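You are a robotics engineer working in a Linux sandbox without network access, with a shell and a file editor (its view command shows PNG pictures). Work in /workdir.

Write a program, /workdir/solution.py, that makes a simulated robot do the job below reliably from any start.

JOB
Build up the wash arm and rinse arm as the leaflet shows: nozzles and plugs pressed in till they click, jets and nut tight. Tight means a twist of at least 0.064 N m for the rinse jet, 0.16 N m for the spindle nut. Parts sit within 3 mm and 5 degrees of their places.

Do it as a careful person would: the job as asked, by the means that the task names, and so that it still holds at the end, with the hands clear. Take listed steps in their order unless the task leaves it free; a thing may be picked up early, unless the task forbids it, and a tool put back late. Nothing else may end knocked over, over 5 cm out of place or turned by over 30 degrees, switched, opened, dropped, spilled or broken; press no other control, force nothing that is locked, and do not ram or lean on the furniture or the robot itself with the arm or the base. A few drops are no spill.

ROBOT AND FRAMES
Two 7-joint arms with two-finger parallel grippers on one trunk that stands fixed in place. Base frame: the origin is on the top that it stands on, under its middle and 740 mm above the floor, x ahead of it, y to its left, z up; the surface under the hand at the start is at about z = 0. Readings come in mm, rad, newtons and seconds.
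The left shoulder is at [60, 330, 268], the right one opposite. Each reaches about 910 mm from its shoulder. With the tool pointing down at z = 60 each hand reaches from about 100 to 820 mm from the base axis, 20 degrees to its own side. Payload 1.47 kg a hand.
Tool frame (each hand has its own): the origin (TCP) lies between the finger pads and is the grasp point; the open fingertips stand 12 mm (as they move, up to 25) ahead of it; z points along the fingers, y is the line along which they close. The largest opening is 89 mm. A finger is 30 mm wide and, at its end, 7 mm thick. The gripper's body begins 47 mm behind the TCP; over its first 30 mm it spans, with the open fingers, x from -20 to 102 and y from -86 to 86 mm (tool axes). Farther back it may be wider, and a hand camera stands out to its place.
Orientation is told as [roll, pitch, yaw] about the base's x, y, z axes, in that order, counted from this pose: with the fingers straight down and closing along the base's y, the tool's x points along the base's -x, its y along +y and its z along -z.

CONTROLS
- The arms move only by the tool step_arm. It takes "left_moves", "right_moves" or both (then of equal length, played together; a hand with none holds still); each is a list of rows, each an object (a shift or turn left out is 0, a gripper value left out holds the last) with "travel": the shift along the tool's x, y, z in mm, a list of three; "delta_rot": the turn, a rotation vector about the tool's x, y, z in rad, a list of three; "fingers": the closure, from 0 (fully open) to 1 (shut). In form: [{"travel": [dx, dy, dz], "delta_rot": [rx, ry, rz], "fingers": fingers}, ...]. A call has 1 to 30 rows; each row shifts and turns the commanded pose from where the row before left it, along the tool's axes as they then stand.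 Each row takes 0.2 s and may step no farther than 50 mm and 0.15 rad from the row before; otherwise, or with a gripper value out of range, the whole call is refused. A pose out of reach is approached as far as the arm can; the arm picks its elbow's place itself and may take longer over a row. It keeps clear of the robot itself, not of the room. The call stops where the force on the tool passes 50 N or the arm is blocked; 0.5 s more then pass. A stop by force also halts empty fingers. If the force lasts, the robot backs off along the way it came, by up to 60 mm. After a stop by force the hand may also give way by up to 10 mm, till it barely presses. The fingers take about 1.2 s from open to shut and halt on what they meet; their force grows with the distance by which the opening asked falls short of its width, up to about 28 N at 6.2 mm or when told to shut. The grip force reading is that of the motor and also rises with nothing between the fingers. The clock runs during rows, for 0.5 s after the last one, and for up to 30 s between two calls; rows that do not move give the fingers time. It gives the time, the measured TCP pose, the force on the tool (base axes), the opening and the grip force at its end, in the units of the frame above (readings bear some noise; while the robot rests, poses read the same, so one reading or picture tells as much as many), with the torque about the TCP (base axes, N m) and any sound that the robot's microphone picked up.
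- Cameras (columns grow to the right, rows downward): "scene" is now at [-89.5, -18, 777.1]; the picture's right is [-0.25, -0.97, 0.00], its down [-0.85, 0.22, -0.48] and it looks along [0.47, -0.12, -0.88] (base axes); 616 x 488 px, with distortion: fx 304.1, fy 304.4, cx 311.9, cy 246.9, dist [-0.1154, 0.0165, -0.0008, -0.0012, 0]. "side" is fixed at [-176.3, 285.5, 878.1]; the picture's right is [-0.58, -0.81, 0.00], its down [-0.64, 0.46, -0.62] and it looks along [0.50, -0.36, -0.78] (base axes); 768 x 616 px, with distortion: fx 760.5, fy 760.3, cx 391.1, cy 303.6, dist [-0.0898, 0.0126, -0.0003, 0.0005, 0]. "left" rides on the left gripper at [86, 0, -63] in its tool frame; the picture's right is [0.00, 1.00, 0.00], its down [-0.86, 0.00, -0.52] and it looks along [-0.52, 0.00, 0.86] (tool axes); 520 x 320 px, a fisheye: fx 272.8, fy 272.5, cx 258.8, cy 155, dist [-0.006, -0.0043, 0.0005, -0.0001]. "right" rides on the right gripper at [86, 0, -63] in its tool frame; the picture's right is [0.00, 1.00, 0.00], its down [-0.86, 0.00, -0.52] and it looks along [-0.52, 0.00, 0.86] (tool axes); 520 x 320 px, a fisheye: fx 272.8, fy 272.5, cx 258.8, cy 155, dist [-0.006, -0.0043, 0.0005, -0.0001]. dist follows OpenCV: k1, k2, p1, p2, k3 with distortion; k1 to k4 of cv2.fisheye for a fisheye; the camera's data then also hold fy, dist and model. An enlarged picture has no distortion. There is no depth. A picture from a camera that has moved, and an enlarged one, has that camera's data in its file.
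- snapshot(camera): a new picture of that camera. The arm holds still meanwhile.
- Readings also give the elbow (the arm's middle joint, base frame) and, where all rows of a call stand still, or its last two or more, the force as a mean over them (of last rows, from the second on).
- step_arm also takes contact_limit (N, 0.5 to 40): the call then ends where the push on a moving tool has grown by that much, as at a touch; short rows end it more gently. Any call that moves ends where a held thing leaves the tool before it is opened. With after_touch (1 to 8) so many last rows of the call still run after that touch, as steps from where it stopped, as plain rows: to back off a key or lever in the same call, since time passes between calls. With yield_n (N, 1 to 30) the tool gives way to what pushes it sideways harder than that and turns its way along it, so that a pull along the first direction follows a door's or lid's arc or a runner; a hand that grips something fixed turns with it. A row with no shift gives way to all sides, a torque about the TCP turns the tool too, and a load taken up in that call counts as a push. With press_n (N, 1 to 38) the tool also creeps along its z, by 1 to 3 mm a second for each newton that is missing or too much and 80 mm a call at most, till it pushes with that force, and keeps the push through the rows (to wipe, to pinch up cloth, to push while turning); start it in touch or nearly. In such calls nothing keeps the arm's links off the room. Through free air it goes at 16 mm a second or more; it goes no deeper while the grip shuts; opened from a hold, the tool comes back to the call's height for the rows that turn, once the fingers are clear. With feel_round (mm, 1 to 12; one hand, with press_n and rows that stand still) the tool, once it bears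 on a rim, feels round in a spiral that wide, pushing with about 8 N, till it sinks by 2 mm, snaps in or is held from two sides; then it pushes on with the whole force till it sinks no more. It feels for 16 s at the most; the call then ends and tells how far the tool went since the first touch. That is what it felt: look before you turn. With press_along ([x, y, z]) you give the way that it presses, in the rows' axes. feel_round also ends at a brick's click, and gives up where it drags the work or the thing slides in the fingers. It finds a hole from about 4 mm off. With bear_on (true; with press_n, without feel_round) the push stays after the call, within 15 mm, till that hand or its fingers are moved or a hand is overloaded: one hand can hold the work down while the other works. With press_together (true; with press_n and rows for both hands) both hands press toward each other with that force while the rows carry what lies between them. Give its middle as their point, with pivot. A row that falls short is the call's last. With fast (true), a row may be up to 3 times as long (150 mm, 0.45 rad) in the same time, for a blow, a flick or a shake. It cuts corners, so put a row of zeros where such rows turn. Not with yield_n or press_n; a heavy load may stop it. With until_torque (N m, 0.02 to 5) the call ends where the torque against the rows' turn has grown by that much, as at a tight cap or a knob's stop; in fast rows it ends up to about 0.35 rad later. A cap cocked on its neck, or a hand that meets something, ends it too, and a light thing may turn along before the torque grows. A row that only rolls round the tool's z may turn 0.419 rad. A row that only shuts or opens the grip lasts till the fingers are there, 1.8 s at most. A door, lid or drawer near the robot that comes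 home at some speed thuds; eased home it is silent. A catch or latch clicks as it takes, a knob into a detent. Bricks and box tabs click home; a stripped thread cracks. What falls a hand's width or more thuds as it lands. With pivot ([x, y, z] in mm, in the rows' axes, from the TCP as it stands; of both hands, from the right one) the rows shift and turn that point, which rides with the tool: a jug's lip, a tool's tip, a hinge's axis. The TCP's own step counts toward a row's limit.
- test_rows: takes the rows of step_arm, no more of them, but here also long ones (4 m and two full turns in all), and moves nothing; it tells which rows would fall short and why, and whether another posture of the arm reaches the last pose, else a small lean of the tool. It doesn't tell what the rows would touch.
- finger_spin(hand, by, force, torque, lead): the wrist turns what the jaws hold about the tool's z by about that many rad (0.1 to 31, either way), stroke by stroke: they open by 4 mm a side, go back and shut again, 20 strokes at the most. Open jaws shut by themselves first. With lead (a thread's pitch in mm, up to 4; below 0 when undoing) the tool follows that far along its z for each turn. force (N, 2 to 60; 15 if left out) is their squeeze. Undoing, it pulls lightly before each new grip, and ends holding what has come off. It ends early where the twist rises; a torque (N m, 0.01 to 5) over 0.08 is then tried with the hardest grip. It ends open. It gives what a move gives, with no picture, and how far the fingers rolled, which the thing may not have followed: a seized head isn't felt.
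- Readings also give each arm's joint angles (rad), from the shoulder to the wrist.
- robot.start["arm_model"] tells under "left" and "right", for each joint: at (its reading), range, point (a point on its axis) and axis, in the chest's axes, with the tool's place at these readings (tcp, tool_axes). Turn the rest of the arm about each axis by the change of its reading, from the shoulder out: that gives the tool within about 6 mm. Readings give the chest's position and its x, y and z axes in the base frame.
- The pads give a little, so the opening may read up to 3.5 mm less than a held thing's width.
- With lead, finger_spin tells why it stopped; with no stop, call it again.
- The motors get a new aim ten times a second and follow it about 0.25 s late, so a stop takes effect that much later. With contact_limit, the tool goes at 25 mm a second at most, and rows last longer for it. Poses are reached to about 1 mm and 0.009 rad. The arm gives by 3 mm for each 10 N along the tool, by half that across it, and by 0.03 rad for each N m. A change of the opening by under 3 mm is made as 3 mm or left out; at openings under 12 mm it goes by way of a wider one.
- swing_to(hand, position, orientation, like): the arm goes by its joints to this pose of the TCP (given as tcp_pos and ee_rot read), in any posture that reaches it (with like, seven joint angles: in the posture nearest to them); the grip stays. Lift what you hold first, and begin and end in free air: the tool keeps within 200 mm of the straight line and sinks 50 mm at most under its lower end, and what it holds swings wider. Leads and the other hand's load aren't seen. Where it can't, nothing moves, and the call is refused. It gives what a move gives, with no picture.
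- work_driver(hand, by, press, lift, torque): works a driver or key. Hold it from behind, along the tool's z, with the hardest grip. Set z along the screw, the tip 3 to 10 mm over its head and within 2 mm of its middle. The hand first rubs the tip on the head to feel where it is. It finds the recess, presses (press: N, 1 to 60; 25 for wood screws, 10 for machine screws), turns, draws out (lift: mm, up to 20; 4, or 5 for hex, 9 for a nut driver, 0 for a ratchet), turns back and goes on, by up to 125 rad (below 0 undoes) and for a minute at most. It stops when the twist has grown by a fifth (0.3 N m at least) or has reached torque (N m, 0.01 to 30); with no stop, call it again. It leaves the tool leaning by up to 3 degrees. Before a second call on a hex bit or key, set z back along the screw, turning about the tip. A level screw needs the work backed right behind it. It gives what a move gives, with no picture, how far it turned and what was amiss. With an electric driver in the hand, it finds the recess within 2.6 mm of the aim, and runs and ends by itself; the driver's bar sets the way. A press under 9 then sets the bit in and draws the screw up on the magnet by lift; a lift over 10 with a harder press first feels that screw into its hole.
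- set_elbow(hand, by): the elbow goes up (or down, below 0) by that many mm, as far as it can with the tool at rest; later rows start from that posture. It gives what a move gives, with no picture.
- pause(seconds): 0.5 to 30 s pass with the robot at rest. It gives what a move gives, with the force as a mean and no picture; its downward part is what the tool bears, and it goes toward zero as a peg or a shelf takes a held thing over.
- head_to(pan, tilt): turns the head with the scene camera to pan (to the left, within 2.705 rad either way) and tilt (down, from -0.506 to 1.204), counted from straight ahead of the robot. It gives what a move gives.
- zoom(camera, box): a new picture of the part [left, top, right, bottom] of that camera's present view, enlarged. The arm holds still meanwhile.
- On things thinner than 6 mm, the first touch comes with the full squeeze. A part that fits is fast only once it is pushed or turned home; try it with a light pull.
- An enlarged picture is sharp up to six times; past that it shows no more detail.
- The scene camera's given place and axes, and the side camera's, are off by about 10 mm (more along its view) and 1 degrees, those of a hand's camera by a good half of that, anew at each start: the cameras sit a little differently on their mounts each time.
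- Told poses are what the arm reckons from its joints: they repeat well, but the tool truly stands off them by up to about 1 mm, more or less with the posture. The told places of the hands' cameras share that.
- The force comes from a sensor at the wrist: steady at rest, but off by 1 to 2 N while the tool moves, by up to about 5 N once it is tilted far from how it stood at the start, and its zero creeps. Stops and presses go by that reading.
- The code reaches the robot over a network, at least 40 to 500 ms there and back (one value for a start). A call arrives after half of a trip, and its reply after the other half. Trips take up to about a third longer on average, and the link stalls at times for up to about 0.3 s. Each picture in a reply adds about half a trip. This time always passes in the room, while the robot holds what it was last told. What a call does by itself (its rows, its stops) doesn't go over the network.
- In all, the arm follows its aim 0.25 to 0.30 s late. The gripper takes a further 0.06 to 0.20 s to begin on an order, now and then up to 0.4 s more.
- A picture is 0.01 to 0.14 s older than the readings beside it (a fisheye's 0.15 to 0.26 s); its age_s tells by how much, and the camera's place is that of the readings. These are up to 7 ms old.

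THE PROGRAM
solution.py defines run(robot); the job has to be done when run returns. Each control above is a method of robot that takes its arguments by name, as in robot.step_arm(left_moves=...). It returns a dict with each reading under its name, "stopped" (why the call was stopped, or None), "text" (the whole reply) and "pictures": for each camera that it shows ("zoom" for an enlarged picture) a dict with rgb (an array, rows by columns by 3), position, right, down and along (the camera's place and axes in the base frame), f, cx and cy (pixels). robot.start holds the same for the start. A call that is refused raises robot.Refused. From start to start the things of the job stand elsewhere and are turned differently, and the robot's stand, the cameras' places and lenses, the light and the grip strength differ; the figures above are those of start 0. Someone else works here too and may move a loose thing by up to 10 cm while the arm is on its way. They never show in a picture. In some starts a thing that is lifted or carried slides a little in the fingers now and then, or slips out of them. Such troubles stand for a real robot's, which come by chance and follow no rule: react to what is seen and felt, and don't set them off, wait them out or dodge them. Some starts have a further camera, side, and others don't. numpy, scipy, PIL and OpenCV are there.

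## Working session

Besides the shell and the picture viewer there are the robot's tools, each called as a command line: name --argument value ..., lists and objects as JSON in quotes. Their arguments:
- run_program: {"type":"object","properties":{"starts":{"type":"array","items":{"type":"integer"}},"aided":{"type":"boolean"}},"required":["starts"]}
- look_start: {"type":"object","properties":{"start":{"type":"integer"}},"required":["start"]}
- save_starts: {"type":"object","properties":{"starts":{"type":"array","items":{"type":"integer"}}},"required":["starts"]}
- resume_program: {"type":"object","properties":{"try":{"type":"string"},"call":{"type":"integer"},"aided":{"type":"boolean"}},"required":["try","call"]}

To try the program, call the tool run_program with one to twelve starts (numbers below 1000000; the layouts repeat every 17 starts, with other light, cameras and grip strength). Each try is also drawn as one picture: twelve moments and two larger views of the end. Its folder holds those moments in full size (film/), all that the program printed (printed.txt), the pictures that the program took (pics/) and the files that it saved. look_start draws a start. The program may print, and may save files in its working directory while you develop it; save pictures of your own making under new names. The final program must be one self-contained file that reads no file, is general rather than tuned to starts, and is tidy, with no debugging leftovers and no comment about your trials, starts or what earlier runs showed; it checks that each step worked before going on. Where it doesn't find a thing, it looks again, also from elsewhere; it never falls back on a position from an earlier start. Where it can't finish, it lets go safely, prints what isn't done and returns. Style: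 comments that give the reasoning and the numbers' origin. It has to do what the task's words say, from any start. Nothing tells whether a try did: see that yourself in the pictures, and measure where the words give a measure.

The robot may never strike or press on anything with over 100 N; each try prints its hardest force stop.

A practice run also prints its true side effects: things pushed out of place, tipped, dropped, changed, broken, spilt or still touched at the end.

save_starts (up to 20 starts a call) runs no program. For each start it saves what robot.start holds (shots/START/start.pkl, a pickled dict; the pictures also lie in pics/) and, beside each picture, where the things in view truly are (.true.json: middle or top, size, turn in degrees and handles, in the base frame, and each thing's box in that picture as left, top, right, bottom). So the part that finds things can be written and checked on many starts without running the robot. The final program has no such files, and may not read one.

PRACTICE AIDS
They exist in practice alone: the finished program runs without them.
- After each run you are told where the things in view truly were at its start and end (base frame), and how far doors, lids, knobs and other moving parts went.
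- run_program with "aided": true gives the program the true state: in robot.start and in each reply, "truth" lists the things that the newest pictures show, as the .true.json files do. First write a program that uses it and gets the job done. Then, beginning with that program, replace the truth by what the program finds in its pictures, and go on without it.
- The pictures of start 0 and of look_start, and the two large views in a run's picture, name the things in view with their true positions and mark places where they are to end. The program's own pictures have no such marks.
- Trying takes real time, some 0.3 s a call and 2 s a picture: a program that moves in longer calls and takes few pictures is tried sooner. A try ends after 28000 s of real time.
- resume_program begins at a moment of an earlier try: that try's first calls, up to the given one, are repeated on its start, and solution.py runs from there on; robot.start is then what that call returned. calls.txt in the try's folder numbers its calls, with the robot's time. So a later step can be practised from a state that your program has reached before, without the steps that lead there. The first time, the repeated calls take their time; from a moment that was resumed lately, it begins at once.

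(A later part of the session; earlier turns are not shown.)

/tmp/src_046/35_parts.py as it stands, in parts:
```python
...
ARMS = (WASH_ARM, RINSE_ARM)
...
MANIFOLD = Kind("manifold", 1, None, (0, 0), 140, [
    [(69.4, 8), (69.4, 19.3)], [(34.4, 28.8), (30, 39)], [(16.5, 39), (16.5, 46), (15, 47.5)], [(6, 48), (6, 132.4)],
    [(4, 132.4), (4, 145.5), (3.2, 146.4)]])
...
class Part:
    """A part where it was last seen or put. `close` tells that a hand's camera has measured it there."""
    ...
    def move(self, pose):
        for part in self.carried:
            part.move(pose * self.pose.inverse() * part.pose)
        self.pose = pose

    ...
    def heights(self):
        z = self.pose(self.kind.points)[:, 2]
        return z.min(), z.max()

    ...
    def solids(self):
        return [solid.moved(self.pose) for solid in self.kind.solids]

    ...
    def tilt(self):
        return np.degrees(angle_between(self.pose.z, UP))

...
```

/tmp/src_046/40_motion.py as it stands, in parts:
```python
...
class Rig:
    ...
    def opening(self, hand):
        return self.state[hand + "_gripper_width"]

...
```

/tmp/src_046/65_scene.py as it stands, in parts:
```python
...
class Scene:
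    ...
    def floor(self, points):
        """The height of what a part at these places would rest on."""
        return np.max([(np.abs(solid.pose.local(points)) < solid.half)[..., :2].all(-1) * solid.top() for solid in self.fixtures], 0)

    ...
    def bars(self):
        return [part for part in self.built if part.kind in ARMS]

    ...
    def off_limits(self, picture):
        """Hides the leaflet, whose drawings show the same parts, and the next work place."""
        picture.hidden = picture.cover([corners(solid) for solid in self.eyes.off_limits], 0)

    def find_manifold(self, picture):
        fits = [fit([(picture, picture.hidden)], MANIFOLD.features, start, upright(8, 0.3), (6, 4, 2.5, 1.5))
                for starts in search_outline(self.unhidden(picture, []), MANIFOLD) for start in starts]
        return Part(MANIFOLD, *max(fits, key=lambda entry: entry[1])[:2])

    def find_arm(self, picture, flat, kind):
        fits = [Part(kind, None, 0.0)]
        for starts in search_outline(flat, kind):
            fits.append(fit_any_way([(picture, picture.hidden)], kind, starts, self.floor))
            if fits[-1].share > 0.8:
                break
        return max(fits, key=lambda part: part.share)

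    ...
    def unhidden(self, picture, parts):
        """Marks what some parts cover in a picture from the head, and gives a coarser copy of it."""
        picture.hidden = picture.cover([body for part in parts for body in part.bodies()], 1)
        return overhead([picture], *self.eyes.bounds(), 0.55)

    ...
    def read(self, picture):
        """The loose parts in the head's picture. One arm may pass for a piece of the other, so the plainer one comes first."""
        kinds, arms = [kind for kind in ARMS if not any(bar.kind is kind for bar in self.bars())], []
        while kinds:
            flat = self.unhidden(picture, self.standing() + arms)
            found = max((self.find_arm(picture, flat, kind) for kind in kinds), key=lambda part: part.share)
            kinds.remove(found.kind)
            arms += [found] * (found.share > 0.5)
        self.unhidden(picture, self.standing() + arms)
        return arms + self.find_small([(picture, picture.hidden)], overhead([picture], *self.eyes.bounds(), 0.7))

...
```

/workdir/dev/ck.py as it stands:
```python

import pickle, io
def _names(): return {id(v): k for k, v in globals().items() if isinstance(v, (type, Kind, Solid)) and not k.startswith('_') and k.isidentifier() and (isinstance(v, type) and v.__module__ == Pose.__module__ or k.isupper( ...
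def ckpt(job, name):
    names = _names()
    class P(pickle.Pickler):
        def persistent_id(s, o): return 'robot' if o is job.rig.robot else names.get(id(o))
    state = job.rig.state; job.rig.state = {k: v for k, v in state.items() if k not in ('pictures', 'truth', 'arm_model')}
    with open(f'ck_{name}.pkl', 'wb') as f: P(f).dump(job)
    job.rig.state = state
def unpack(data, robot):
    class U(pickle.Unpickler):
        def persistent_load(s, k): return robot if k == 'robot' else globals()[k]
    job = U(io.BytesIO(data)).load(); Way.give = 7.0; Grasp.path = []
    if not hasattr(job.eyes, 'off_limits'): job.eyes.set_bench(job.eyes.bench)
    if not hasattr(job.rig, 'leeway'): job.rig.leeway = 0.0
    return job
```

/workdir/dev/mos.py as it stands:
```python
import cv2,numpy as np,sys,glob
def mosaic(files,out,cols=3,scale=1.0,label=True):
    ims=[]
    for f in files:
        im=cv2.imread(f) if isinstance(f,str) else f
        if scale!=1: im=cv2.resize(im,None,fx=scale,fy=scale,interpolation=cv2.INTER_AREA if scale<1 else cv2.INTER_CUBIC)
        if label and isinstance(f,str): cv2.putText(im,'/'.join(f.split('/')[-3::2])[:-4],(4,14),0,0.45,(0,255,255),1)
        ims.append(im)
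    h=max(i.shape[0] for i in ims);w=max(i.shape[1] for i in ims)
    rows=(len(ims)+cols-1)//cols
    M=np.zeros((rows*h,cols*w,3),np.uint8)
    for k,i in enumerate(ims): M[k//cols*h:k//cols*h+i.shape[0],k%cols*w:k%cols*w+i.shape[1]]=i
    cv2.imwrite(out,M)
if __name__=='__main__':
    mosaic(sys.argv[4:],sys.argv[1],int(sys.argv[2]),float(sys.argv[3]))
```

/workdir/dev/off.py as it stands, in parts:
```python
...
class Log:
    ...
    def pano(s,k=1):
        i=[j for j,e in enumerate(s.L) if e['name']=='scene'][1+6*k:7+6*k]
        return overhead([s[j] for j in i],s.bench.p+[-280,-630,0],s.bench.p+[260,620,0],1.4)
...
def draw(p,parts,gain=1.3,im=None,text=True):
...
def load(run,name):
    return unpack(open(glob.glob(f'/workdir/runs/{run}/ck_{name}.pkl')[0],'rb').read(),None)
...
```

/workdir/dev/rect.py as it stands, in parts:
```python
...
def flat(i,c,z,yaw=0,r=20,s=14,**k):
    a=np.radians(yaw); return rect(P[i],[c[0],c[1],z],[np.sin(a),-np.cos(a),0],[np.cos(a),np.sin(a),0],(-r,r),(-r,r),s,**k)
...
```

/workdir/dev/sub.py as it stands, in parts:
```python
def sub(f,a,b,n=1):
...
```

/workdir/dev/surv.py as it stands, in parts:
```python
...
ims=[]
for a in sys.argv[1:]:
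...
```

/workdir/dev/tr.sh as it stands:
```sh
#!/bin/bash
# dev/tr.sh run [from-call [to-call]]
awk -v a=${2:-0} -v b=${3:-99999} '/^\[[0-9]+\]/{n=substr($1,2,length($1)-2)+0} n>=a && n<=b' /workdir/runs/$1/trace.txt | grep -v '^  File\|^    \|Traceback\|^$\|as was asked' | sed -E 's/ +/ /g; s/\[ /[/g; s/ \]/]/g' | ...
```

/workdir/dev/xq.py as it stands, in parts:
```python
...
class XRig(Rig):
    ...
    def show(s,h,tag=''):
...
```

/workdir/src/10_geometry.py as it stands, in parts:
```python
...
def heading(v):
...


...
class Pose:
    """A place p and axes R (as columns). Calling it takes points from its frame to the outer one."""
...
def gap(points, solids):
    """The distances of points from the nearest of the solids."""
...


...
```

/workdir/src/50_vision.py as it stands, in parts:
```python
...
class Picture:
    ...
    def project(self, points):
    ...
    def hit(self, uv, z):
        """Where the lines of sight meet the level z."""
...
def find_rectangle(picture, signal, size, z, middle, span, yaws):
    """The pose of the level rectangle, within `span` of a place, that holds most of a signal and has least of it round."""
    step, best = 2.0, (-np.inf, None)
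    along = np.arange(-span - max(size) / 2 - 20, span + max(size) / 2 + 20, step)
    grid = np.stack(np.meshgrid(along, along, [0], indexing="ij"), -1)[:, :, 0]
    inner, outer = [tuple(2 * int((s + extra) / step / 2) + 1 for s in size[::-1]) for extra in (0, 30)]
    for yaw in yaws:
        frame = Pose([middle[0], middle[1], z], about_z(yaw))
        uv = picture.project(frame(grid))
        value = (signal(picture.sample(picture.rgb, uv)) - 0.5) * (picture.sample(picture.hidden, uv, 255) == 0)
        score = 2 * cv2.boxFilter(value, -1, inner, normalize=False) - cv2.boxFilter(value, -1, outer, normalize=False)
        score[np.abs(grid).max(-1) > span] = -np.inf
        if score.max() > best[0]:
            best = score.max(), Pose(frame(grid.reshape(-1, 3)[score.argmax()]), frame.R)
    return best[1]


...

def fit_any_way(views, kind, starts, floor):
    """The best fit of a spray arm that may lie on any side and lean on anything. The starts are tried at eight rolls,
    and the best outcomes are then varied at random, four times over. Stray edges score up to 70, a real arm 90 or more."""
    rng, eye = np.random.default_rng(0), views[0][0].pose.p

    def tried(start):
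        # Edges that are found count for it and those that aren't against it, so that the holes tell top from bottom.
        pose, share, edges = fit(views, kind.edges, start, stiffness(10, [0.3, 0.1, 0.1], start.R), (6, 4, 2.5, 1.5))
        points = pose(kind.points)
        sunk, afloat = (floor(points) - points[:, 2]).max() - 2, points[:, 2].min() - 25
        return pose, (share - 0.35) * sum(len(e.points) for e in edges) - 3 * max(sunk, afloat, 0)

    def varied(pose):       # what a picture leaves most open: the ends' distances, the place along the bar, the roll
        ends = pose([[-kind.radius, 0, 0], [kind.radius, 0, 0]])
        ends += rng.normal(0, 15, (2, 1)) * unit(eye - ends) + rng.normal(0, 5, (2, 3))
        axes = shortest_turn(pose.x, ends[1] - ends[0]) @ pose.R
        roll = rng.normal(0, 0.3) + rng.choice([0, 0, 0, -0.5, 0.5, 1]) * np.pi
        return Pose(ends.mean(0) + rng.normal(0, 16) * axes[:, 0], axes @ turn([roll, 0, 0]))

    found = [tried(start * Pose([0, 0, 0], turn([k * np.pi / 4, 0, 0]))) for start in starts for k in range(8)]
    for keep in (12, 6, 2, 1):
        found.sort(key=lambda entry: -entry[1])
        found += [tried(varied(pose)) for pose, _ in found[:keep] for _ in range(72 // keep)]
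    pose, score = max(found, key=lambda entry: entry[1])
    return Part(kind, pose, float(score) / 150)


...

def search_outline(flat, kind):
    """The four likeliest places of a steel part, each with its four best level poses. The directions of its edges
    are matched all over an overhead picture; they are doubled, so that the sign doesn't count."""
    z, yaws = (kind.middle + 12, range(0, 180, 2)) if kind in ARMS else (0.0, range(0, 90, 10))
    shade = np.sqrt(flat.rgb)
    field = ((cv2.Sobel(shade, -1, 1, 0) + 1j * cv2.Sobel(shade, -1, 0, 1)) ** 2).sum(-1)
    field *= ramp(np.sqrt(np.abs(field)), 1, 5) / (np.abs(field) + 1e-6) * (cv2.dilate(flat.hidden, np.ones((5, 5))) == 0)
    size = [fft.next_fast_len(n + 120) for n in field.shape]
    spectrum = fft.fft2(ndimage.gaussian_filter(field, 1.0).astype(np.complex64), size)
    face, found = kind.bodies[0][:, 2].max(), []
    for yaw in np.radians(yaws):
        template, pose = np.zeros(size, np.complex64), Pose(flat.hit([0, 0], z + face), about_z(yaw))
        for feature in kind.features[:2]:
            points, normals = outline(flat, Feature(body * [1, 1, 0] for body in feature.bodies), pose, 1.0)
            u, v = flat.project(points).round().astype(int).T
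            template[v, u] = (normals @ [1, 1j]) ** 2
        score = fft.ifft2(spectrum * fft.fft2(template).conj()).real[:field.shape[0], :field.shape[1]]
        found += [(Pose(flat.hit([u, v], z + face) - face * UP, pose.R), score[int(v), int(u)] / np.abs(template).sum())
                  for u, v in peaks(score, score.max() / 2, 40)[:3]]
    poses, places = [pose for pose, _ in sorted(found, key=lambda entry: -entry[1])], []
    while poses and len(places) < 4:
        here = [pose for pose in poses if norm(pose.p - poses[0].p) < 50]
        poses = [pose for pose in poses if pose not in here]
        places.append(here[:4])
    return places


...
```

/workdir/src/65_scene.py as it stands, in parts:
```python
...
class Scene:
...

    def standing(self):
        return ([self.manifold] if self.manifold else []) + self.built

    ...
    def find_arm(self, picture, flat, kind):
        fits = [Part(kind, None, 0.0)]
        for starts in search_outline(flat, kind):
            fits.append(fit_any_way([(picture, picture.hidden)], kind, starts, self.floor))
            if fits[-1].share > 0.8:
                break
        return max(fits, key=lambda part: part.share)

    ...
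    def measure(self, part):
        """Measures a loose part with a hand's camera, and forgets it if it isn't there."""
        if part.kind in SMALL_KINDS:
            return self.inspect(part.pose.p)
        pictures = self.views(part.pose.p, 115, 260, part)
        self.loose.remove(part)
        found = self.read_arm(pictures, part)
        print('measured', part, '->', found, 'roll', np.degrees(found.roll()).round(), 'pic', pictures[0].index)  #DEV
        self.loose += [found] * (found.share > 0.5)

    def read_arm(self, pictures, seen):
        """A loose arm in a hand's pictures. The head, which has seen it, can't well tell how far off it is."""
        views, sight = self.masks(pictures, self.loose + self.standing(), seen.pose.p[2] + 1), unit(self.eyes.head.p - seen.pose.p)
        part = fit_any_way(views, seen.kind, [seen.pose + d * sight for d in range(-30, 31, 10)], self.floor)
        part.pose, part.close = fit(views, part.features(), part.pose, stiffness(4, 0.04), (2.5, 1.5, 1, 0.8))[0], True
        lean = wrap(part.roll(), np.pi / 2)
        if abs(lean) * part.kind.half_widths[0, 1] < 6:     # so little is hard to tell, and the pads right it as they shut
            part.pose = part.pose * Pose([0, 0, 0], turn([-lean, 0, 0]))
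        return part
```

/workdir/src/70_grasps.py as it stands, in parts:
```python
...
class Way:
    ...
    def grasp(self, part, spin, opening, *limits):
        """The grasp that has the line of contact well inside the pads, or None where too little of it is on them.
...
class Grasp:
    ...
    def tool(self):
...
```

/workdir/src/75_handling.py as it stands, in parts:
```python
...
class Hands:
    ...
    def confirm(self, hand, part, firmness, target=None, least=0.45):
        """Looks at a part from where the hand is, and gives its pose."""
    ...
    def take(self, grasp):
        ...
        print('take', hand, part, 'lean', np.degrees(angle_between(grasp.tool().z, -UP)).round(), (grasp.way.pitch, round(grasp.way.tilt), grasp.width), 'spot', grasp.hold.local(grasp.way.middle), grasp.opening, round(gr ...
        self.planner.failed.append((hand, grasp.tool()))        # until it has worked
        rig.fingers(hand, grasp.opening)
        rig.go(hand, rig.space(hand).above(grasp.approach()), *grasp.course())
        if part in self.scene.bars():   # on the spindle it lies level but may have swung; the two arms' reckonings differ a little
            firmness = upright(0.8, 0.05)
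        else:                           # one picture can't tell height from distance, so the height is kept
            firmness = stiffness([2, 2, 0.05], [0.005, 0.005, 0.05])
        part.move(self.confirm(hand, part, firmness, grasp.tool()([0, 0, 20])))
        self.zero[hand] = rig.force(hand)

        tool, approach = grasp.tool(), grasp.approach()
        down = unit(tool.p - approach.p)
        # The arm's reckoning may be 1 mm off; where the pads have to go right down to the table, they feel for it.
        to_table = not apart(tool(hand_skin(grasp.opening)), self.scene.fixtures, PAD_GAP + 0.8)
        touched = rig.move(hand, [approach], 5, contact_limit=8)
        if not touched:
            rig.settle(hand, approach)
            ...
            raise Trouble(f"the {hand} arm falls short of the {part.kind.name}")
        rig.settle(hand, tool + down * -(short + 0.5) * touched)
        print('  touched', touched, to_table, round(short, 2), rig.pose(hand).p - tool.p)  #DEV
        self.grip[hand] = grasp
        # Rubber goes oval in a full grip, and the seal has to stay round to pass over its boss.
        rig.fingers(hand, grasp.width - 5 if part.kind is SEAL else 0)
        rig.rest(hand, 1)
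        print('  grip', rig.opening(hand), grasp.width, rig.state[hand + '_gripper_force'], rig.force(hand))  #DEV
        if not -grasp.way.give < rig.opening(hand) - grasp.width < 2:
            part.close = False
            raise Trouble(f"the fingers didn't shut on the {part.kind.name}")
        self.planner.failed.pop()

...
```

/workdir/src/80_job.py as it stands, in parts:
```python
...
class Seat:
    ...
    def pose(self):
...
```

```bash
cd /workdir && W=190 dev/tr.sh 048_start14 380 470 | head -90
```

```text
[384] measured wash[430.9 54.6 36.8] t9 a90 s1.80? -> wash[432.5 54.2 34.1] t0 a90 s2.42 roll -0.0 pic 95
[384] take left wash[432.5 54.2 34.1] t0 a90 s2.42 lean 40.0 (-40, 0, 58) spot [-10.5 0. 16.48] 70 2.32
[388] refit wash[432.5 54.2 34.1] t0 a90 s2.42 by [0.69 -0.9 -0.01] [0.02 0.11 -0.11] 0.7 pic 97
[390] touched False False 0.34 [0.08 0.29 0.34]
[392] grip 60.5 58 27.4 [-0.91 -0.41 0.71]
[392] TROUBLE wash arm Trouble("the fingers didn't shut on the wash arm") None 
[405] refit manifold[369.1 0.5 -0.] t0 a0 s0.80? by [-0.03 0.05 0.] [-0.01 -0. 0.19] 0.87 pic -1
[405] survey manifold[369.1 0.5 -0.] t0 a0 s0.80? [wash[431.1 54.6 37.] t9 a90 s1.81?, rinse[505.5 439.5 3.3] t4 a150 s0.72?, spacer[245.2 -59.4 16.] t0 a79 s0.90, nozzle[395.4 395.3 10.4] t
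[411] refit manifold[369.1 0.5 -0.] t0 a0 s0.80 by [0.2 -0.71 0.] [-0.02 -0.02 -0.7] 0.85 pic 104
[417] on seat? [0.04 -0.55 77.12] wash[369.2 -0.4 146.1] t6 a91 s0.23? True pic 106
[423] measured wash[431.1 54.6 37.] t9 a90 s1.81? -> wash[433.1 54.2 33.6] t0 a90 s2.57 roll -0.0 pic 108
[424] take right wash[433.1 54.2 33.6] t0 a90 s2.57 lean 40.0 (-40, 0, 58) spot [-10.5 0. 16.98] 70 2.88
[429] refit wash[433.1 54.2 33.6] t0 a90 s2.57 by [0.76 1.21 0.] [0.11 0.15 0.46] 0.75 pic 110
[431] touched False False -0.5 [-0.01 0.56 -0.5]
[433] grip 60.5 58 27.4 [0.94 0.38 0.93]
[433] TROUBLE wash arm Trouble("the fingers didn't shut on the wash arm") None 
[445] refit manifold[369.2 0.1 0.] t0 a-0 s0.80? by [-0.08 0.38 0.] [-0.01 -0. 0.29] 0.85 pic -1
[445] survey manifold[369.1 0.3 0.] t0 a0 s0.80? [wash[431.6 54.4 36.8] t9 a90 s1.78?, rinse[503.2 437.7 6.] t3 a150 s0.75?, spacer[245.2 -59.4 16.] t0 a79 s0.90, nozzle[287.2 406. 10.4] t90
[451] refit manifold[369.1 0.3 0.] t0 a0 s0.80 by [0.16 -0.24 0.] [0.06 0.02 -0.55] 0.9 pic 117
[457] on seat? [-0.32 0.77 75.26] wash[368.9 1. 144.3] t2 a89 s0.16? True pic 119
[463] measured wash[431.6 54.4 36.8] t9 a90 s1.78? -> wash[433.4 53.5 34.3] t0 a90 s2.55 roll -0.0 pic 121
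[463] take left wash[433.4 53.5 34.3] t0 a90 s2.55 lean 40.0 (-40, 0, 58) spot [-10. 0. 16.98] 70 2.36
[466] refit wash[433.4 53.5 34.3] t0 a90 s2.55 by [0.77 -0.72 -0.02] [-0.02 0.11 -0.09] 0.67 pic 123
[468] touched False False 0.75 [0.54 0.06 0.75]
[470] grip 60.5 58 27.3 [-0.7 -0.4 0.9]
[470] TROUBLE wash arm Trouble("the fingers didn't shut on the wash arm") None 
```

```bash
cd /workdir && grep -h "measured " runs/0[3-4]*_start*/trace.txt | grep -E -e '-> (wash|rinse)' | sed -E 's/.*-> (wash|rinse)\[[^]]*\] t([0-9]+) a-?[0-9]+ s(-?[0-9.]+).*/\3 \1 t\2/' | sort -n | awk '{printf "%s | ", $0; if (NR%8==0) print ""}'; echo; grep -h "grip " runs/0[3-4]*_start*/trace.txt | awk '$4==42 || $4==58 {print $4, $3}' | sort -n | uniq -c | awk '{printf "%s:%s(%s) ", $2,$3,$1}'
```

```text
-0.10 wash t118 | 0.17 rinse t90 | 0.24 rinse t121 | 0.30 rinse t90 | 0.55 rinse t90 | 0.66 rinse t90 | 0.74 rinse t90 | 0.98 wash t90 | 
1.00 wash t90 | 1.02 rinse t90 | 1.03 rinse t90 | 1.03 rinse t90 | 1.05 rinse t90 | 1.06 wash t90 | 1.09 rinse t90 | 1.11 rinse t90 | 
1.13 rinse t90 | 1.14 rinse t90 | 1.14 rinse t90 | 1.36 rinse t5 | 1.42 rinse t5 | 1.57 rinse t3 | 1.64 rinse t20 | 1.65 wash t179 | 
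1.68 wash t180 | 1.70 wash t90 | 1.71 rinse t2 | 1.73 wash t90 | 1.74 rinse t3 | 1.74 wash t176 | 1.76 rinse t3 | 1.76 wash t90 | 
1.76 wash t90 | 1.78 wash t180 | 1.78 wash t180 | 1.79 wash t180 | 1.79 wash t180 | 1.90 wash t180 | 1.94 wash t180 | 1.99 rinse t2 | 
2.39 wash t0 | 2.40 wash t0 | 2.42 wash t0 | 2.48 wash t0 | 2.55 wash t0 | 2.57 wash t0 | 2.59 wash t0 | 2.60 wash t0 | 
2.62 wash t1 | 2.65 wash t2 | 2.68 wash t2 | 2.69 wash t1 | 2.72 wash t0 | 2.77 wash t40 | 2.79 wash t2 | 2.81 wash t0 | 
2.83 wash t0 | 2.84 wash t2 | 2.86 wash t0 | 2.89 wash t0 | 2.91 wash t2 | 2.93 wash t1 | 2.94 wash t2 | 2.96 wash t0 | 
2.99 wash t27 | 3.06 wash t0 | 
42:41.9(10) 42:42.0(17) 42:42.1(2) 42:42.3(2) 42:42.4(1) 42:42.5(3) 42:42.7(1) 42:42.8(2) 42:42.9(2) 42:43.1(1) 42:43.2(1) 42:43.5(1) 42:43.7(1) 58:56.3(3) 58:56.8(1) 58:57.9(6) 58:58.0(32) 58:58.1(15) 58:60.5(8) 
```

```bash
cd /workdir && cat dev/off.py; cat /tmp/a.py; W=220 dev/tr.sh 048_start3 630 720 | head -50; python3 dev/surv.py 048_start3:655 2>&1 | tail -3
```

```text
# offline helpers: exec(open('/workdir/dev/off.py').read())
import glob,pickle,sys,time,json
sys.path.insert(0,'/workdir/dev')
from mos import mosaic
exec(''.join(open(f).read() for f in sorted(glob.glob('/workdir/src/*.py'))))
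np.set_printoptions(precision=2,suppress=True,linewidth=170)
class Log:
    def __init__(s,run):
        s.dir=glob.glob(f'/workdir/runs/{run}')[0]; s.L=pickle.load(open(s.dir+'/log.pkl','rb'))
        s.files=sorted(glob.glob(s.dir+'/pics/*_zoom.png'),key=lambda f:int(f.split('/')[-1].split('_')[0]))[-len(s.L):]
        s.bench=Pose(*s.L[-1]['bench'])
    def __getitem__(s,i):
        e=s.L[i]; raw=cv2.imread(s.files[i])[...,::-1]
        p=Picture(cv2.GaussianBlur(raw.astype(np.float32),(0,0),0.9)/e['white'].astype(np.float32),Pose(*e['pose']),e['f'],e['centre'])
        p.hidden=cv2.imdecode(e['hidden'],0); p.meta=e; p.index=i; return p
    def pano(s,k=1):
        i=[j for j,e in enumerate(s.L) if e['name']=='scene'][1+6*k:7+6*k]
        return overhead([s[j] for j in i],s.bench.p+[-280,-630,0],s.bench.p+[260,620,0],1.4)
def bgr(p,gain=1.0): return (p.rgb[...,::-1]*gain).clip(0,255).astype(np.uint8).copy()
def truth(start): return json.load(open(f'/workdir/shots/{start%17}/pics/000_scene.true.json'))['things']
class Stub: pass
def draw(p,parts,gain=1.3,im=None,text=True):
    im=bgr(p,gain) if im is None else im
    for a in parts:
        for f in getattr(a.kind,"edges",a.kind.features):
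            e=unit(p.pose.p-a.pose.p)@a.pose.z
            if f.facing not in (None,np.sign(e)*(abs(e)>0.2)): continue
            X,n=outline(p,f,a.pose,3)
            for u,v in p.project(X).round().astype(int):
                if 0<=u<im.shape[1] and 0<=v<im.shape[0]: im[v,u]=(255,0,255)
        u,v=p.project(a.pose.p).astype(int)
        if text: cv2.putText(im,f'{a.kind.name.split()[-1][:3]} {a.tilt():.0f} {a.share:.2f}',(u-25,v-int(min(a.kind.radius,25)*p.scale(a.pose.p))-2),0,0.4,(0,255,255),1)
    return im
def scene_of(L):
    e=Eyes.__new__(Eyes); e.rig=Stub(); e.set_bench(L.bench); e.find_leaflet(L.pano(1)); S=Scene(None,e); S.fixtures=[x.moved(L.bench) for x in (*RACKS.values(), *RESTS, MAT, TABLE)]; return S
exec(open('/workdir/dev/ck.py').read())
def load(run,name):
    return unpack(open(glob.glob(f'/workdir/runs/{run}/ck_{name}.pkl')[0],'rb').read(),None)
def why(job,part,ways):
    P=job.planner; G=list(P.grasps(part,ways)); print('geometric',len(G),[(g.way.pitch,round(g.way.tilt),round(np.degrees(angle_between(g.tool().z,-UP)))) for g in G][:14])
    for h in HANDS:
        for g in G[:6]:
            sp=job.rig.space(h,hand_balls(g.opening),alone=True); q=postures(h,g.tool()); n0=len(q)
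            q=q[(np.abs(q[:, 0]) < 2.6) & (np.abs(q[:, 2]) < 2.4) & (q[:, 3] > 0.55)]
            c=sp.clearance(q,True) if len(q) else [-99]; hov=sp.above(g.approach())
            print(h,n0,len(q),'best clear %.0f'%np.max(c),q[np.argmax(c)] if len(q) else '', 'hover',hov.p-g.tool().p,'entry',sp.entry([hov,g.approach(),g.tool()],job.rig.joints(h))[1])
exec(open('/workdir/dev/arms.py').read())
ims=[]; C=cases(); part=int(sys.argv[1])
for pair in list(zip(C[::2],C[1::2]))[part::2]:
    s=pair[0]; S=scene_of(s['L']); pic=head(s); S.eyes.head=Pose(*s['L'].L[s['head']]['pose']); S.manifold=Part(MANIFOLD,Pose(*s["manifold"])); S.off_limits(pic); t0=time.time()
    S.find_small=lambda *a: []
    res={p.kind.name:p for p in S.read(pic)}; t1=time.time()
    for s in pair:
        if s['kind'] not in res: print(s['run'],s['head'],s['kind'],'MISSING'); continue
        new=res[s['kind']]; kind=new.kind; line=f"{s['run']} {s['head']} {kind.name[:5]} head {new.share*150:.0f} {err(new,s['truth'])} {t1-t0:.0f}s"
        if s["hand"] and len(sys.argv)>2:
            P=[s['L'][s['hand']+j] for j in (0,1)]; S.loose=[p for p in res.values() if p is not new]; t2=time.time()
            new=S.read_arm(P,new)
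            line+=f" | hand {new.share*150:.0f} {err(new,s['truth'])} roll {np.degrees(new.roll()):.0f} {time.time()-t2:.0f}s"
        print(line,flush=True)
[630] touched False False -0.94 [0.34 -0.04 0.26]
[632] grip 43.2 42 26.8 [-1.08 0.15 0.]
[637] >> heard: thud
[640] DROP 1 [0.26 44.59 190.18] -179 -> [([368.0, 49.0, 87.0], -178.0, 10, [73.0, 101.0])]
[640] TROUBLE rinse arm Dropped('let go for the test') None 
[651] refit manifold[368.8 -0.3 0.] t0 a0 s0.81? by [-0.3 0.33 0.] [-0. -0. 0.12] 0.63 pic -1
[651] swing wash[368.6 -0.1 69.] t0 a81 s2.69 0.25225326081033106 0.8348922859686395
[651] survey manifold[368.6 -0.1 0.] t0 a0 s0.81? [rinse[356.4 -336.4 34.7] t103 a91 s0.51?, top[378.5 -391.7 4.] t0 a-0 s0.95?, jet[262.9 -378.3 11.] t180 a-180 s0.91?, jet[409.2 -405.4 11.] t180 a-180 s0.89?, nozzle[42
[657] refit manifold[368.6 -0.1 0.] t0 a0 s0.81 by [-0.17 0.57 0.] [-0.09 -0.06 -1.01] 0.61 pic 136
[664] on seat? [1.09 1.42 29.06] rinse[369.6 1.6 145.1] t6 a0 s0.18? True pic 138
[671] measured rinse[356.4 -336.4 34.7] t103 a91 s0.51? -> rinse[420.7 -351. 27.] t90 a-90 s0.30 roll -90.0 pic 140
[678] refit manifold[368.6 0.1 0.] t0 a-0 s0.81 by [-0.06 -0.12 0.] [0. -0. -0.14] 0.63 pic -1
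[678] swing wash[368.5 0.1 69.] t0 a81 s2.69 0.7243691327928949 0.8360876678470992
[678] survey manifold[368.5 0.1 0.] t0 a-0 s0.81 [top[378.5 -391.7 4.] t0 a-0 s0.94?, jet[262.9 -378.4 11.] t180 a180 s0.90?, jet[409.2 -405.4 11.] t180 a-180 s0.89?, nozzle[420.4 357. 10.4] t90 a125 s0.88?, nozzle[306. 
[681] sweep [469.54 99.59 15.] []
[685] sweep [299.54 99.73 15.] []
[688] sweep [129.54 99.87 15.] []
[693] sweep [469.38 -100.41 15.] [rinse[558.1 -97.6 79.2] t70 a176 s0.62?]
[699] measured rinse[558.1 -97.6 79.2] t70 a176 s0.62? -> rinse[567.6 -53.2 91.7] t90 a5 s0.55 roll 90.0 pic 152
[699] blocker of rinse[567.6 -53.2 91.7] t90 a5 s0.55 : None
[699] blocker of rinse[567.6 -53.2 91.7] t90 a5 s0.55 : None
[699] take right rinse[567.6 -53.2 91.7] t90 a5 s0.55 lean 0.0 (0, 0, 0) spot [-0. -24. 51.51] 0 4.74
[703] refit rinse[567.6 -53.2 91.7] t90 a5 s0.55 by [-3.63 0.41 -0.04] [-0.44 0.25 -2.54] 0.68 pic 154
[707] touched False False 0.49 [-0.33 -0.12 0.49]
[708] grip 0.0 0 22.5 [0.02 0.48 -0.4]
[709] dragged None [-0.27 0.42 -0.04] to [540. -52.9 143.2] 0.0 [0.16 -0.05 -0.18]
[711] DRAGGED [([368.0, 49.0, 87.0], -178.0, 10, [73.0, 101.0])]
[718] refit manifold[368.5 0.1 0.] t0 a-0 s0.81 by [-0.06 -0.08 0.] [-0. -0. 0.] 0.62 pic -1
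[718] swing wash[368.4 0.1 69.] t0 a82 s2.69 0.03935022449919504 0.8381133111007445
[718] survey manifold[368.5 0. 0.] t0 a-0 s0.81 [rinse[333.2 -332.9 41.8] t103 a91 s0.54?, top[378.5 -391.7 4.] t0 a-0 s0.94?, jet[409.3 -405.4 11.] t180 a-180 s0.89?, jet[262.9 -378.3 11.] t180 a180 s0.88?, nozzle[420.4
    f=F[Z.index(k)]; d=json.load(open(f[:-4]+'.json'))
        ~~~~~~~^^^
ValueError: 655 is not in list
```

```bash
cd /workdir && cp -r src /tmp/src_048 && cat src/60_looking.py && grep -n "^def \|^class " src/10_geometry.py && cat dev/sub.py
```

```text
# ---------------------------------------------------------------- looking

def corners(solid):
    return solid.pose(np.array(list(np.ndindex(2, 2, 2))) * 2 * solid.half - solid.half)


def view_pose(target, axes, distance, aside=24.0):
    """The tool pose from which the hand's camera has a target at some distance, `aside` degrees off the fingers' direction."""
    sight = axes @ [-np.sin(np.radians(aside)), 0, np.cos(np.radians(aside))]
    return Pose(target - distance * sight - axes @ CAMERA_AT, axes)


class Eyes:
    """Takes pictures, and calibrates the cameras on the bench."""

    def __init__(self, rig):
        self.rig, self.bench, self.off_limits = rig, None, []
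        self.cameras = {name: Camera(name, rig.robot.start["pictures"][name]) for name in ("scene",) + HANDS}
        self.seat = {hand: rig.pose(hand).inverse() * told_pose(rig.robot.start["pictures"][hand]) for hand in HANDS}
        self.head = None

    def told(self, name):
        return self.head if name == "scene" else self.rig.pose(name) * self.seat[name]

    def zoom(self, name, box):
        camera = self.cameras[name]
        data = self.rig.call("zoom", camera=name, box=[int(v) for v in box])["pictures"]["zoom"]
        rgb = cv2.GaussianBlur(data["rgb"].astype(np.float32), (0, 0), 0.9) / camera.white.astype(np.float32)
        picture = Picture(rgb, told_pose(data) * camera.mount, data["f"], [data["cx"], data["cy"]])
        picture.hidden = picture.cover(self.robot_bodies(name), 4)
        return picture

    def robot_bodies(self, name):
        """The robot's own parts that may come into a camera's view, each as a set of points."""
        bodies = [corners(MAST[0].grown(3))] if name == "scene" else []
        for hand in HANDS:
            solids = finger_solids(self.rig.opening(hand)) + ([] if hand == name else BODY_SOLIDS)
            bodies += [self.rig.pose(hand)(corners(solid)) for solid in solids]
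            if hand != name:
                bodies += [centre + radius * BALL for centre, radius in zip(*arm_balls(hand, self.rig.joints(hand), NO_BALLS))]
        return bodies

    def shoot(self, name, target, radius):
        """An enlarged picture of what lies within `radius` of a point."""
        camera = self.cameras[name]
        seen = (self.told(name) * camera.mount).local(target)
        middle, half = camera.pixels(seen)[0], camera.matrix[0, 0] * np.arctan(radius / norm(seen))
        half = min(half, min(camera.size) / 2 - 1)
        middle = np.clip(middle, half, np.array(camera.size) - half)
        if name in HANDS:
            self.rig.rest(name, 1)      # a hand's picture is up to 0.26 s old
        return self.zoom(name, np.r_[middle - half, middle + half])

    def view(self, hand, target, radius, distance, slant, solids, unlike=None):
        """A hand's picture of a place, from the nearest pose whose line of sight is free of the solids, slants from
        the vertical by so many degrees (from, to), and differs by 30 degrees from that of the picture `unlike`."""
        now = self.rig.pose(hand)
        poses = [view_pose(target, aim(yaw, pitch), distance, aside) for yaw in range(0, 360, 30)
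                 for pitch in (0, -20, -40, -60, 15) for aside in (14, 28, 42) if slant[0] <= abs(pitch + aside) <= slant[1]]
        poses.sort(key=lambda p: norm(p.p - now.p) + 120 * norm(turn_of(now.R.T @ p.R)) + 250 * (1 + p.z[2]))
        for pose in poses + [pose + 70 * unit(pose(CAMERA_AT) - target) for pose in poses]:      # farther off, if it has to be
            sight = unit(pose(CAMERA_AT) - target)
            if unlike and angle_between(sight, unlike.pose.p - target) < np.radians(30):
                continue
            if not apart(target + np.arange(25, distance, 6)[:, None] * sight, solids, 12):
                continue
            try:
                self.rig.go(hand, pose)
            except NoWay:
                continue
            return self.shoot(hand, target, radius)
        raise NoWay(f"the {hand} camera has no view of this place")

    def panorama(self):
        """The whole work place from the head, out of six enlarged pictures."""
        camera, pictures = self.cameras["scene"], []
        for x in (-135, 110):
            for y in (-410, 0, 410):
                patch = self.bench(corners(Solid([x - 135, y - 215, 0], [x + 135, y + 215, 30])))
                uv = camera.pixels((self.head * camera.mount).local(patch))
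                pictures.append(self.zoom("scene", np.r_[np.maximum(uv.min(0), 0), np.minimum(uv.max(0), camera.size)]))
        return overhead(pictures, *self.bounds(), 1.4)

    def bounds(self):
        return self.bench.p + [-280, -630, 0], self.bench.p + [260, 620, 0]

    def find_bench(self):
        """Finds the blue mat; the head camera's told place is good for about 25 mm on the table."""
        self.rig.call("head_to", pan=0.0, tilt=1.1)
        self.rig.call("pause", seconds=0.5)
        self.head = told_pose(self.rig.call("snapshot", camera="scene")["pictures"]["scene"])
        picture = self.zoom("scene", [0, 0, *self.cameras["scene"].size])
        picture.hidden[:] = 0
        mat = find_rectangle(picture, bluish, 2 * MAT.half[:2], MAT_TOP, [380, 0], 260, np.radians(np.arange(-30, 31)))
        self.set_bench(Pose(level(mat.p), mat.R), margin=25)

    def set_bench(self, bench, margin=0.0, leaflet_at=0.0):
        self.bench = bench
        self.off_limits = [NEXT_PLACE.moved(bench), LEAFLET.moved(bench + leaflet_at * bench.y)]
        self.rig.room = MAST + [solid.grown(margin) for solid in [wall.moved(bench) for wall in WALLS] + self.off_limits]

    def find_leaflet(self, picture):
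        """Finds the white, 430 mm wide strip along the leaflet's foot."""
        ys = np.arange(-350, 351)
        strip = picture.sample(picture.rgb, picture.project(self.bench([[[x, y, 0] for y in ys] for x in range(212, 228)])))
        light = np.minimum(strip.min(-1).max(0), 150)
        self.set_bench(self.bench, leaflet_at=ys[215:-214][np.convolve(light, np.ones(430), "valid").argmax()])

    def rack_edges(self, picture, side):
        rack = RACKS[side].moved(self.bench)
        found = find_rectangle(picture, not_bluish, 2 * rack.half[:2], RACK_TOP, rack.pose.p, 45, [heading(rack.pose.x)])
        start = Pose(level(found.p - self.bench.R @ RACKS[side].pose.p), self.bench.R)
        middle = Pose(RACKS[side].pose.p)
        return fit([(picture, picture.hidden)], [Feature([middle.local(corners(RACKS[side]))], not_bluish, 3)], start * middle,
                   stiffness(10, 0.03), (8, 4, 2, 1.2, 0.8))

    def calibrate_hand(self, hand):
        """The rack on the hand's side is seen with the wrist turned several ways and from two heights. Only the
        camera's true seat and the rack's true place make all these views agree."""
        camera, rack = self.cameras[hand], RACKS[hand].moved(self.bench)
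        size, views = rack.half[0], []
        for yaw, pitch, distance in ((0, 0, 290), (-70, 0, 200), (-130, -10, 260), (-20, -22, 220), (60, 0, 260), (120, 0, 200)):
            try:
                self.rig.go(hand, view_pose(rack.pose.p, aim(yaw * MIRROR[hand], pitch), distance + size - 60, 28))
            except NoWay:
                continue
            picture = self.shoot(hand, rack.pose.p, size * 1.45 + (15 if views else 35))
            seen, share, (edges,) = self.rack_edges(picture, hand)
            if share > 0.5:
                views.append((picture, edges))
                rack = Solid(-rack.half, rack.half, Pose([*seen.p[:2], rack.pose.p[2]], rack.pose.R))
        if len(views) < 3:
            raise Trouble(f"the {hand} camera doesn't find its rack")

        def placed(x):
            return Pose(rack.pose.p + [x[6], x[7], 0], about_z(x[8] / 100) @ rack.pose.R)

        def misses(x):
            change = Pose(x[:3], turn(x[3:6] / 100))
            return np.concatenate([e.weights * e.misses(p.pose * change.inverse() * p.pose.inverse() * placed(x))
                                   for p, e in views] + [0.03 * x[:6]])

        x = least_squares(misses, np.zeros(9), loss="soft_l1", f_scale=0.3).x
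        x = least_squares(misses, x, loss="cauchy", f_scale=0.2).x
        camera.mount = camera.mount * Pose(x[:3], turn(x[3:6] / 100))
        camera.white = camera.white * np.median([self.white_of(p, placed(x), rack.half) for p, _ in views], 0)
        print(hand, x, np.median(np.abs(misses(x))), len(views), camera.white)  #DEV
        return placed(x).p

    @staticmethod
    def white_of(picture, pose, half):
        """The colour of a rack's top, scaled so that it comes out as 200 in each channel."""
        points = pose(np.random.default_rng(0).uniform(-0.8, 0.8, (1, 200, 3)) * [half[0], half[1], 0] + [0, 0, half[2]])
        return np.median(picture.sample(picture.rgb, picture.project(points))[0], 0) / 200

    def calibrate(self):
        places = {hand: self.calibrate_hand(hand) for hand in HANDS}
        for hand in HANDS:
            self.rig.park(hand)
        plan = {hand: RACKS[hand].pose.p for hand in HANDS}
        axes = about_z(heading(places["left"] - places["right"]) - heading(plan["left"] - plan["right"]))
        self.set_bench(Pose(level(np.mean([places[hand] - axes @ plan[hand] for hand in HANDS], 0)), axes))
        print('bench', self.bench.p, heading(self.bench.x), norm(places["left"] - places["right"]) - norm(plan["left"] - plan["right"]))  #DEV

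        camera, picture = self.cameras["scene"], self.panorama()
        features = [Feature([corners(MAT)], bluish, 8)] + [Feature([corners(rack)], not_bluish, 3) for rack in RACKS.values()]
        yaws, fits = np.radians(range(-4, 5)) + heading(axes[:, 0]), []
        for height in range(-45, 46, 15):       # the camera is most off along its view, which changes the mat's size
            mat = find_rectangle(picture, bluish, 2 * MAT.half[:2], MAT_TOP + height, self.bench.p, 60, yaws)
            fits.append(fit([(picture, picture.hidden)], features, mat + -MAT_TOP * UP, stiffness(15, 0.03), (12, 8, 4, 2, 1.5, 1.5)))
        seen, share, _ = max(fits, key=lambda entry: entry[1])
        if share < 0.3:
            raise Trouble("the head's camera doesn't find the mat")
        camera.mount = self.head.inverse() * self.bench * seen.inverse() * self.head
        camera.white = self.white_of(picture, seen * RACKS["left"].pose, RACKS["left"].half)
        print('head', camera.mount.p, turn_of(camera.mount.R) * 100, share, camera.white)  #DEV
19:class Trouble(Exception):
23:class NoWay(Trouble):
27:class Dropped(Trouble):
37:def norm(v):
41:def unit(v):
46:def level(v):
50:def wrap(angle, period=2 * np.pi):
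54:def heading(v):
58:def toward(angle):
62:def angle_between(a, b):
66:def turn(vector):
70:def turn_of(matrix):
74:def shortest_turn(a, b):
82:def about_z(a):
89:def about_y(a):
96:def aim(yaw, pitch=0.0, roll=0.0):
103:class Pose:
133:class Solid:
179:def cylinder(radius, low, high, pose=None):
183:def nearest(solids, point):
187:def gap(points, solids):
192:def apart(points, solids, least):
def sub(f,a,b,n=1):
    f='/workdir/src/'+f if not f.startswith('/') else f
    import glob; f=glob.glob(f+'*')[0] if not f.endswith('.py') else f
    s=open(f).read(); assert s.count(a)>=1,(f,a[:60]); assert n==0 or s.count(a)==1,('many',f,a[:60]); open(f,'w').write(s.replace(a,b))
```

```bash
cd /workdir && python3 - <<'E'
exec(open('/workdir/dev/sub.py').read())
sub('50','''def fit_any_way(views, kind, starts, floor):''','''def fit_any_way(views, kind, starts, unrest):''')
sub('50','''        points = pose(kind.points)
        sunk, afloat = (floor(points) - points[:, 2]).max() - 2, points[:, 2].min() - 25
        return pose, (share - 0.35) * sum(len(e.points) for e in edges) - 3 * max(sunk, afloat, 0)
''','''        return pose, (share - 0.35) * sum(len(e.points) for e in edges) - 3 * unrest(kind, pose)
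''')
sub('65','''    def standing(self):''','''    def unrest(self, kind, pose):
        """How far an arm in some pose is sunk into the table, or floats above all that could carry it."""
        points, carriers = pose(kind.points), self.fixtures + [bar.solids()[0] for bar in self.bars()]
        return max((self.floor(points) - points[:, 2]).max() - 2, gap(pose(kind.balls[:, :3]), carriers).min() - kind.width / 2 - 5, 0)

    def standing(self):''')
sub('65','''            fits.append(fit_any_way([(picture, picture.hidden)], kind, starts, self.floor))
''','''            # It may have fallen on to a fitted arm.
            starts += [Pose(flat.hit(flat.project(start.p), bar.heights()[1] + kind.middle), start.R)
                       for start in starts[:2] for bar in self.bars()]
            fits.append(fit_any_way([(picture, picture.hidden)], kind, starts, self.unrest))
''')
sub('65','''for d in range(-30, 31, 10)], self.floor)''','''for d in range(-30, 31, 10)], self.unrest)''')
sub('65','''        self.loose += [found] * (found.share > 0.5)

    def read_arm''','''        self.loose += [found] * (found.share > 0.7)     # in two close pictures, even stray edges score up to 0.66

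    def read_arm''')
sub('75','''        if not -grasp.way.give < rig.opening(hand) - grasp.width < 2:
''','''        # An arm that leans on something reads wider, till the lift lets the pads right it.
        if not -grasp.way.give < rig.opening(hand) - grasp.width < (6 if part.kind in ARMS else 2):
''')
sub('75','''        part.move(self.confirm(hand, part, firmness, grasp.tool()([0, 0, 20])))
''','''        # Of an arm on its side, mostly its mirroring faces show.
        part.move(self.confirm(hand, part, firmness, grasp.tool()([0, 0, 20]), 0.15 if part.kind in ARMS and part.tilt() > 25 else 0.45))
''')
E
cat > /tmp/b.py <<'E'
exec(open('/workdir/dev/off.py').read())
def say(*a): print(*a)
L=Log('048_start3'); job=load('048_start3','t640'); S=job.scene
idx=[j for j,e in enumerate(L.L) if e['name']=='scene']
print(idx)
k=[i for i in range(len(idx)//6) if idx[1+6*i]<136][-1]
pic=L.pano(k); S.off_limits(pic); t0=time.time()
S.find_small=lambda *a: []
res=S.read(pic); print(res,time.time()-t0)
cv2.imwrite('/tmp/v.png',draw(pic,res))
E
OMP_NUM_THREADS=1 python3 /tmp/b.py
```

```text
[0, 13, 14, 15, 16, 17, 18, 19, 20, 21, 22, 23, 24, 55, 56, 57, 58, 59, 60, 68, 69, 70, 71, 72, 73, 104, 105, 106, 107, 108, 109, 117, 118, 119, 120, 121, 122, 130, 131, 132, 133, 134, 135, 142, 143, 144, 145, 146, 147, 155, 156, 157, 158, 159, 160]
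[rinse[ 356.4 -336.4   34.7] t103 a91 s0.51?] 14.588103294372559
```

View /tmp/v.png

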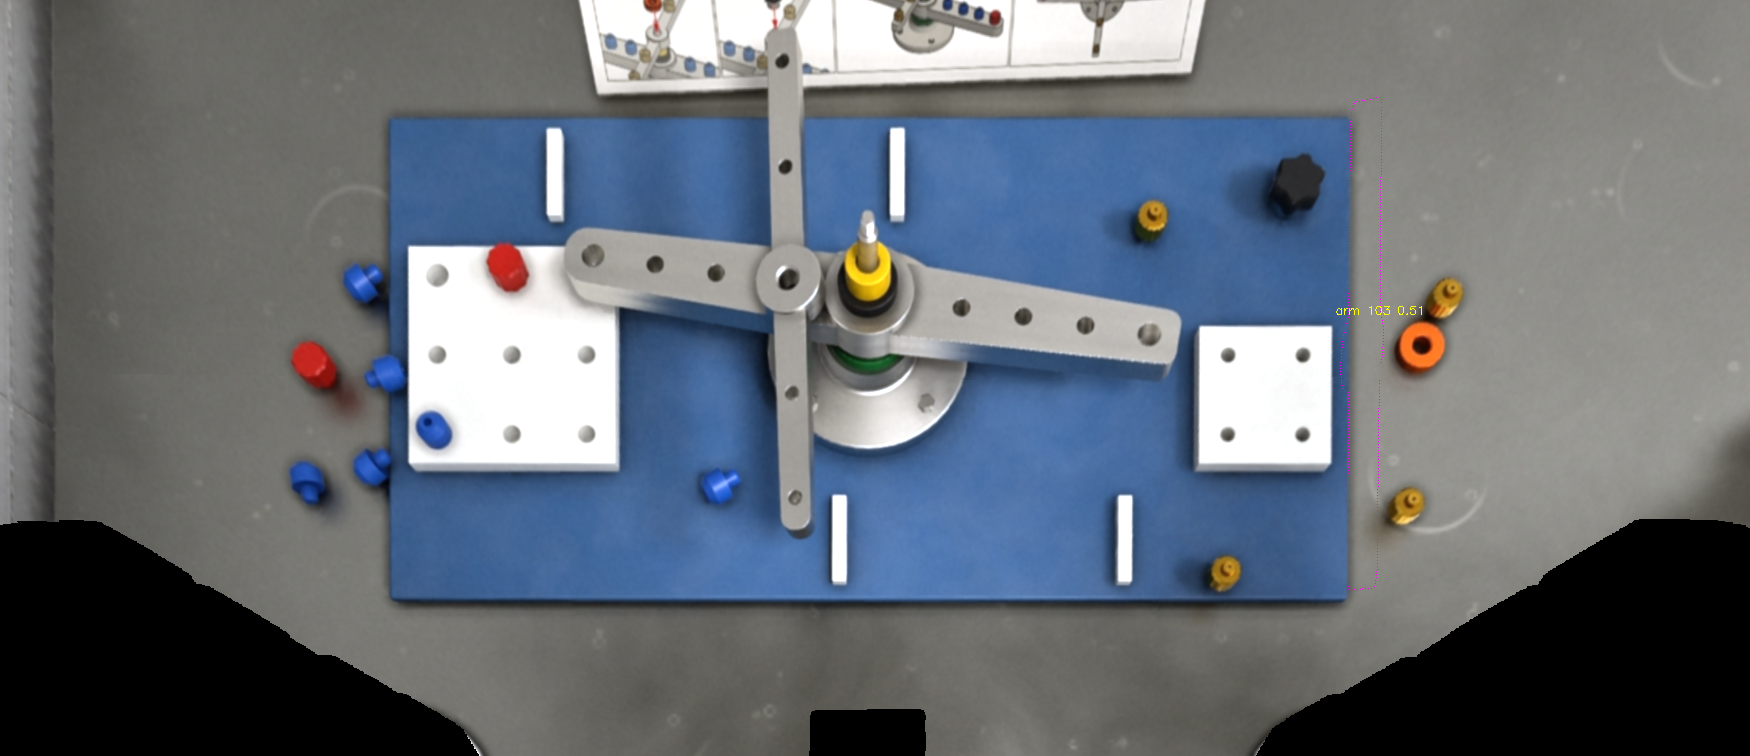

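```bash
cd /workdir && python3 - <<'E'
exec(open('/workdir/dev/sub.py').read())
sub('50','''def search_outline(flat, kind):
    """The four likeliest places of a steel part, each with its four best level poses. The directions of its edges
    are matched all over an overhead picture; they are doubled, so that the sign doesn't count."""
    z, yaws = (kind.middle + 12, range(0, 180, 2)) if kind in ARMS else (0.0, range(0, 90, 10))
''','''def search_outline(flat, kind, z, yaws):
    """The four likeliest places of a steel part at a height, each with its four best level poses. The directions of
    its edges are matched all over an overhead picture; they are doubled, so that the sign doesn't count."""
''')
sub('50','''    for yaw in np.radians(yaws):
        template, pose''','''    for yaw in yaws:
        template, pose''')
sub('65','''search_outline(self.unhidden(picture, []), MANIFOLD) for start''','''search_outline(self.unhidden(picture, []), MANIFOLD, 0, np.radians(range(0, 90, 10))) for start''')
sub('65','''    def find_arm(self, picture, flat, kind):
        fits = [Part(kind, None, 0.0)]
        for starts in search_outline(flat, kind):
            # It may have fallen on to a fitted arm.
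            starts += [Pose(flat.hit(flat.project(start.p), bar.heights()[1] + kind.middle), start.R)
                       for start in starts[:2] for bar in self.bars()]
''','''    def find_arm(self, picture, flat, kind, across=None):
        """The best fit of an arm that lies on the bench, or that has fallen `across` a fitted one."""
        fits, z, yaws = [Part(kind, None, 0.0)], 12, np.radians(range(0, 180, 2))
        if across:
            z, yaws = across.heights()[1], heading(across.pose.x) + yaws[10:-9]
        for starts in search_outline(flat, kind, z + kind.middle, yaws):
''')
sub('65','''            kinds.remove(found.kind)
''','''            if found.share < 0.8 and self.bars():
                on_top = self.find_arm(picture, self.unhidden(picture, []), found.kind, self.bars()[0])
                found = on_top if on_top.share > 0.8 and on_top.pose.p[2] > self.bars()[0].pose.p[2] + 10 else found
            kinds.remove(found.kind)
''')
E
sed -n 85,100p src/65_scene.py; OMP_NUM_THREADS=1 python3 /tmp/b.py
```

```text
            uv = flat.project(part.pose.p)
            if not any(kind is part.kind and norm(uv - other) < 4 * flat.scale(part.pose.p) for kind, other in sights):
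                sights.append((part.kind, uv))
        found = [recognise(views, kind, (flat, uv), self.floors(flat.hit(uv, 22))) for kind, uv in sights]
        kept = []
        for part in sorted(found, key=lambda p: -p.share):
            if (part.share > 0.5 and max(coloured(*view, part) for view in views) > 0.3
                    and all(norm(level(part.pose.p - p.pose.p)) > 0.3 * (part.kind.width + p.kind.width) for p in kept)):
                kept.append(part)
        return kept

    def unhidden(self, picture, parts):
        """Marks what some parts cover in a picture from the head, and gives a coarser copy of it."""
        picture.hidden = picture.cover([body for part in parts for body in part.bodies()], 1)
        return overhead([picture], *self.eyes.bounds(), 0.55)

[0, 13, 14, 15, 16, 17, 18, 19, 20, 21, 22, 23, 24, 55, 56, 57, 58, 59, 60, 68, 69, 70, 71, 72, 73, 104, 105, 106, 107, 108, 109, 117, 118, 119, 120, 121, 122, 130, 131, 132, 133, 134, 135, 142, 143, 144, 145, 146, 147, 155, 156, 157, 158, 159, 160]
[rinse[ 356.4 -336.4   34.7] t103 a91 s0.51?] 26.922879457473755
```

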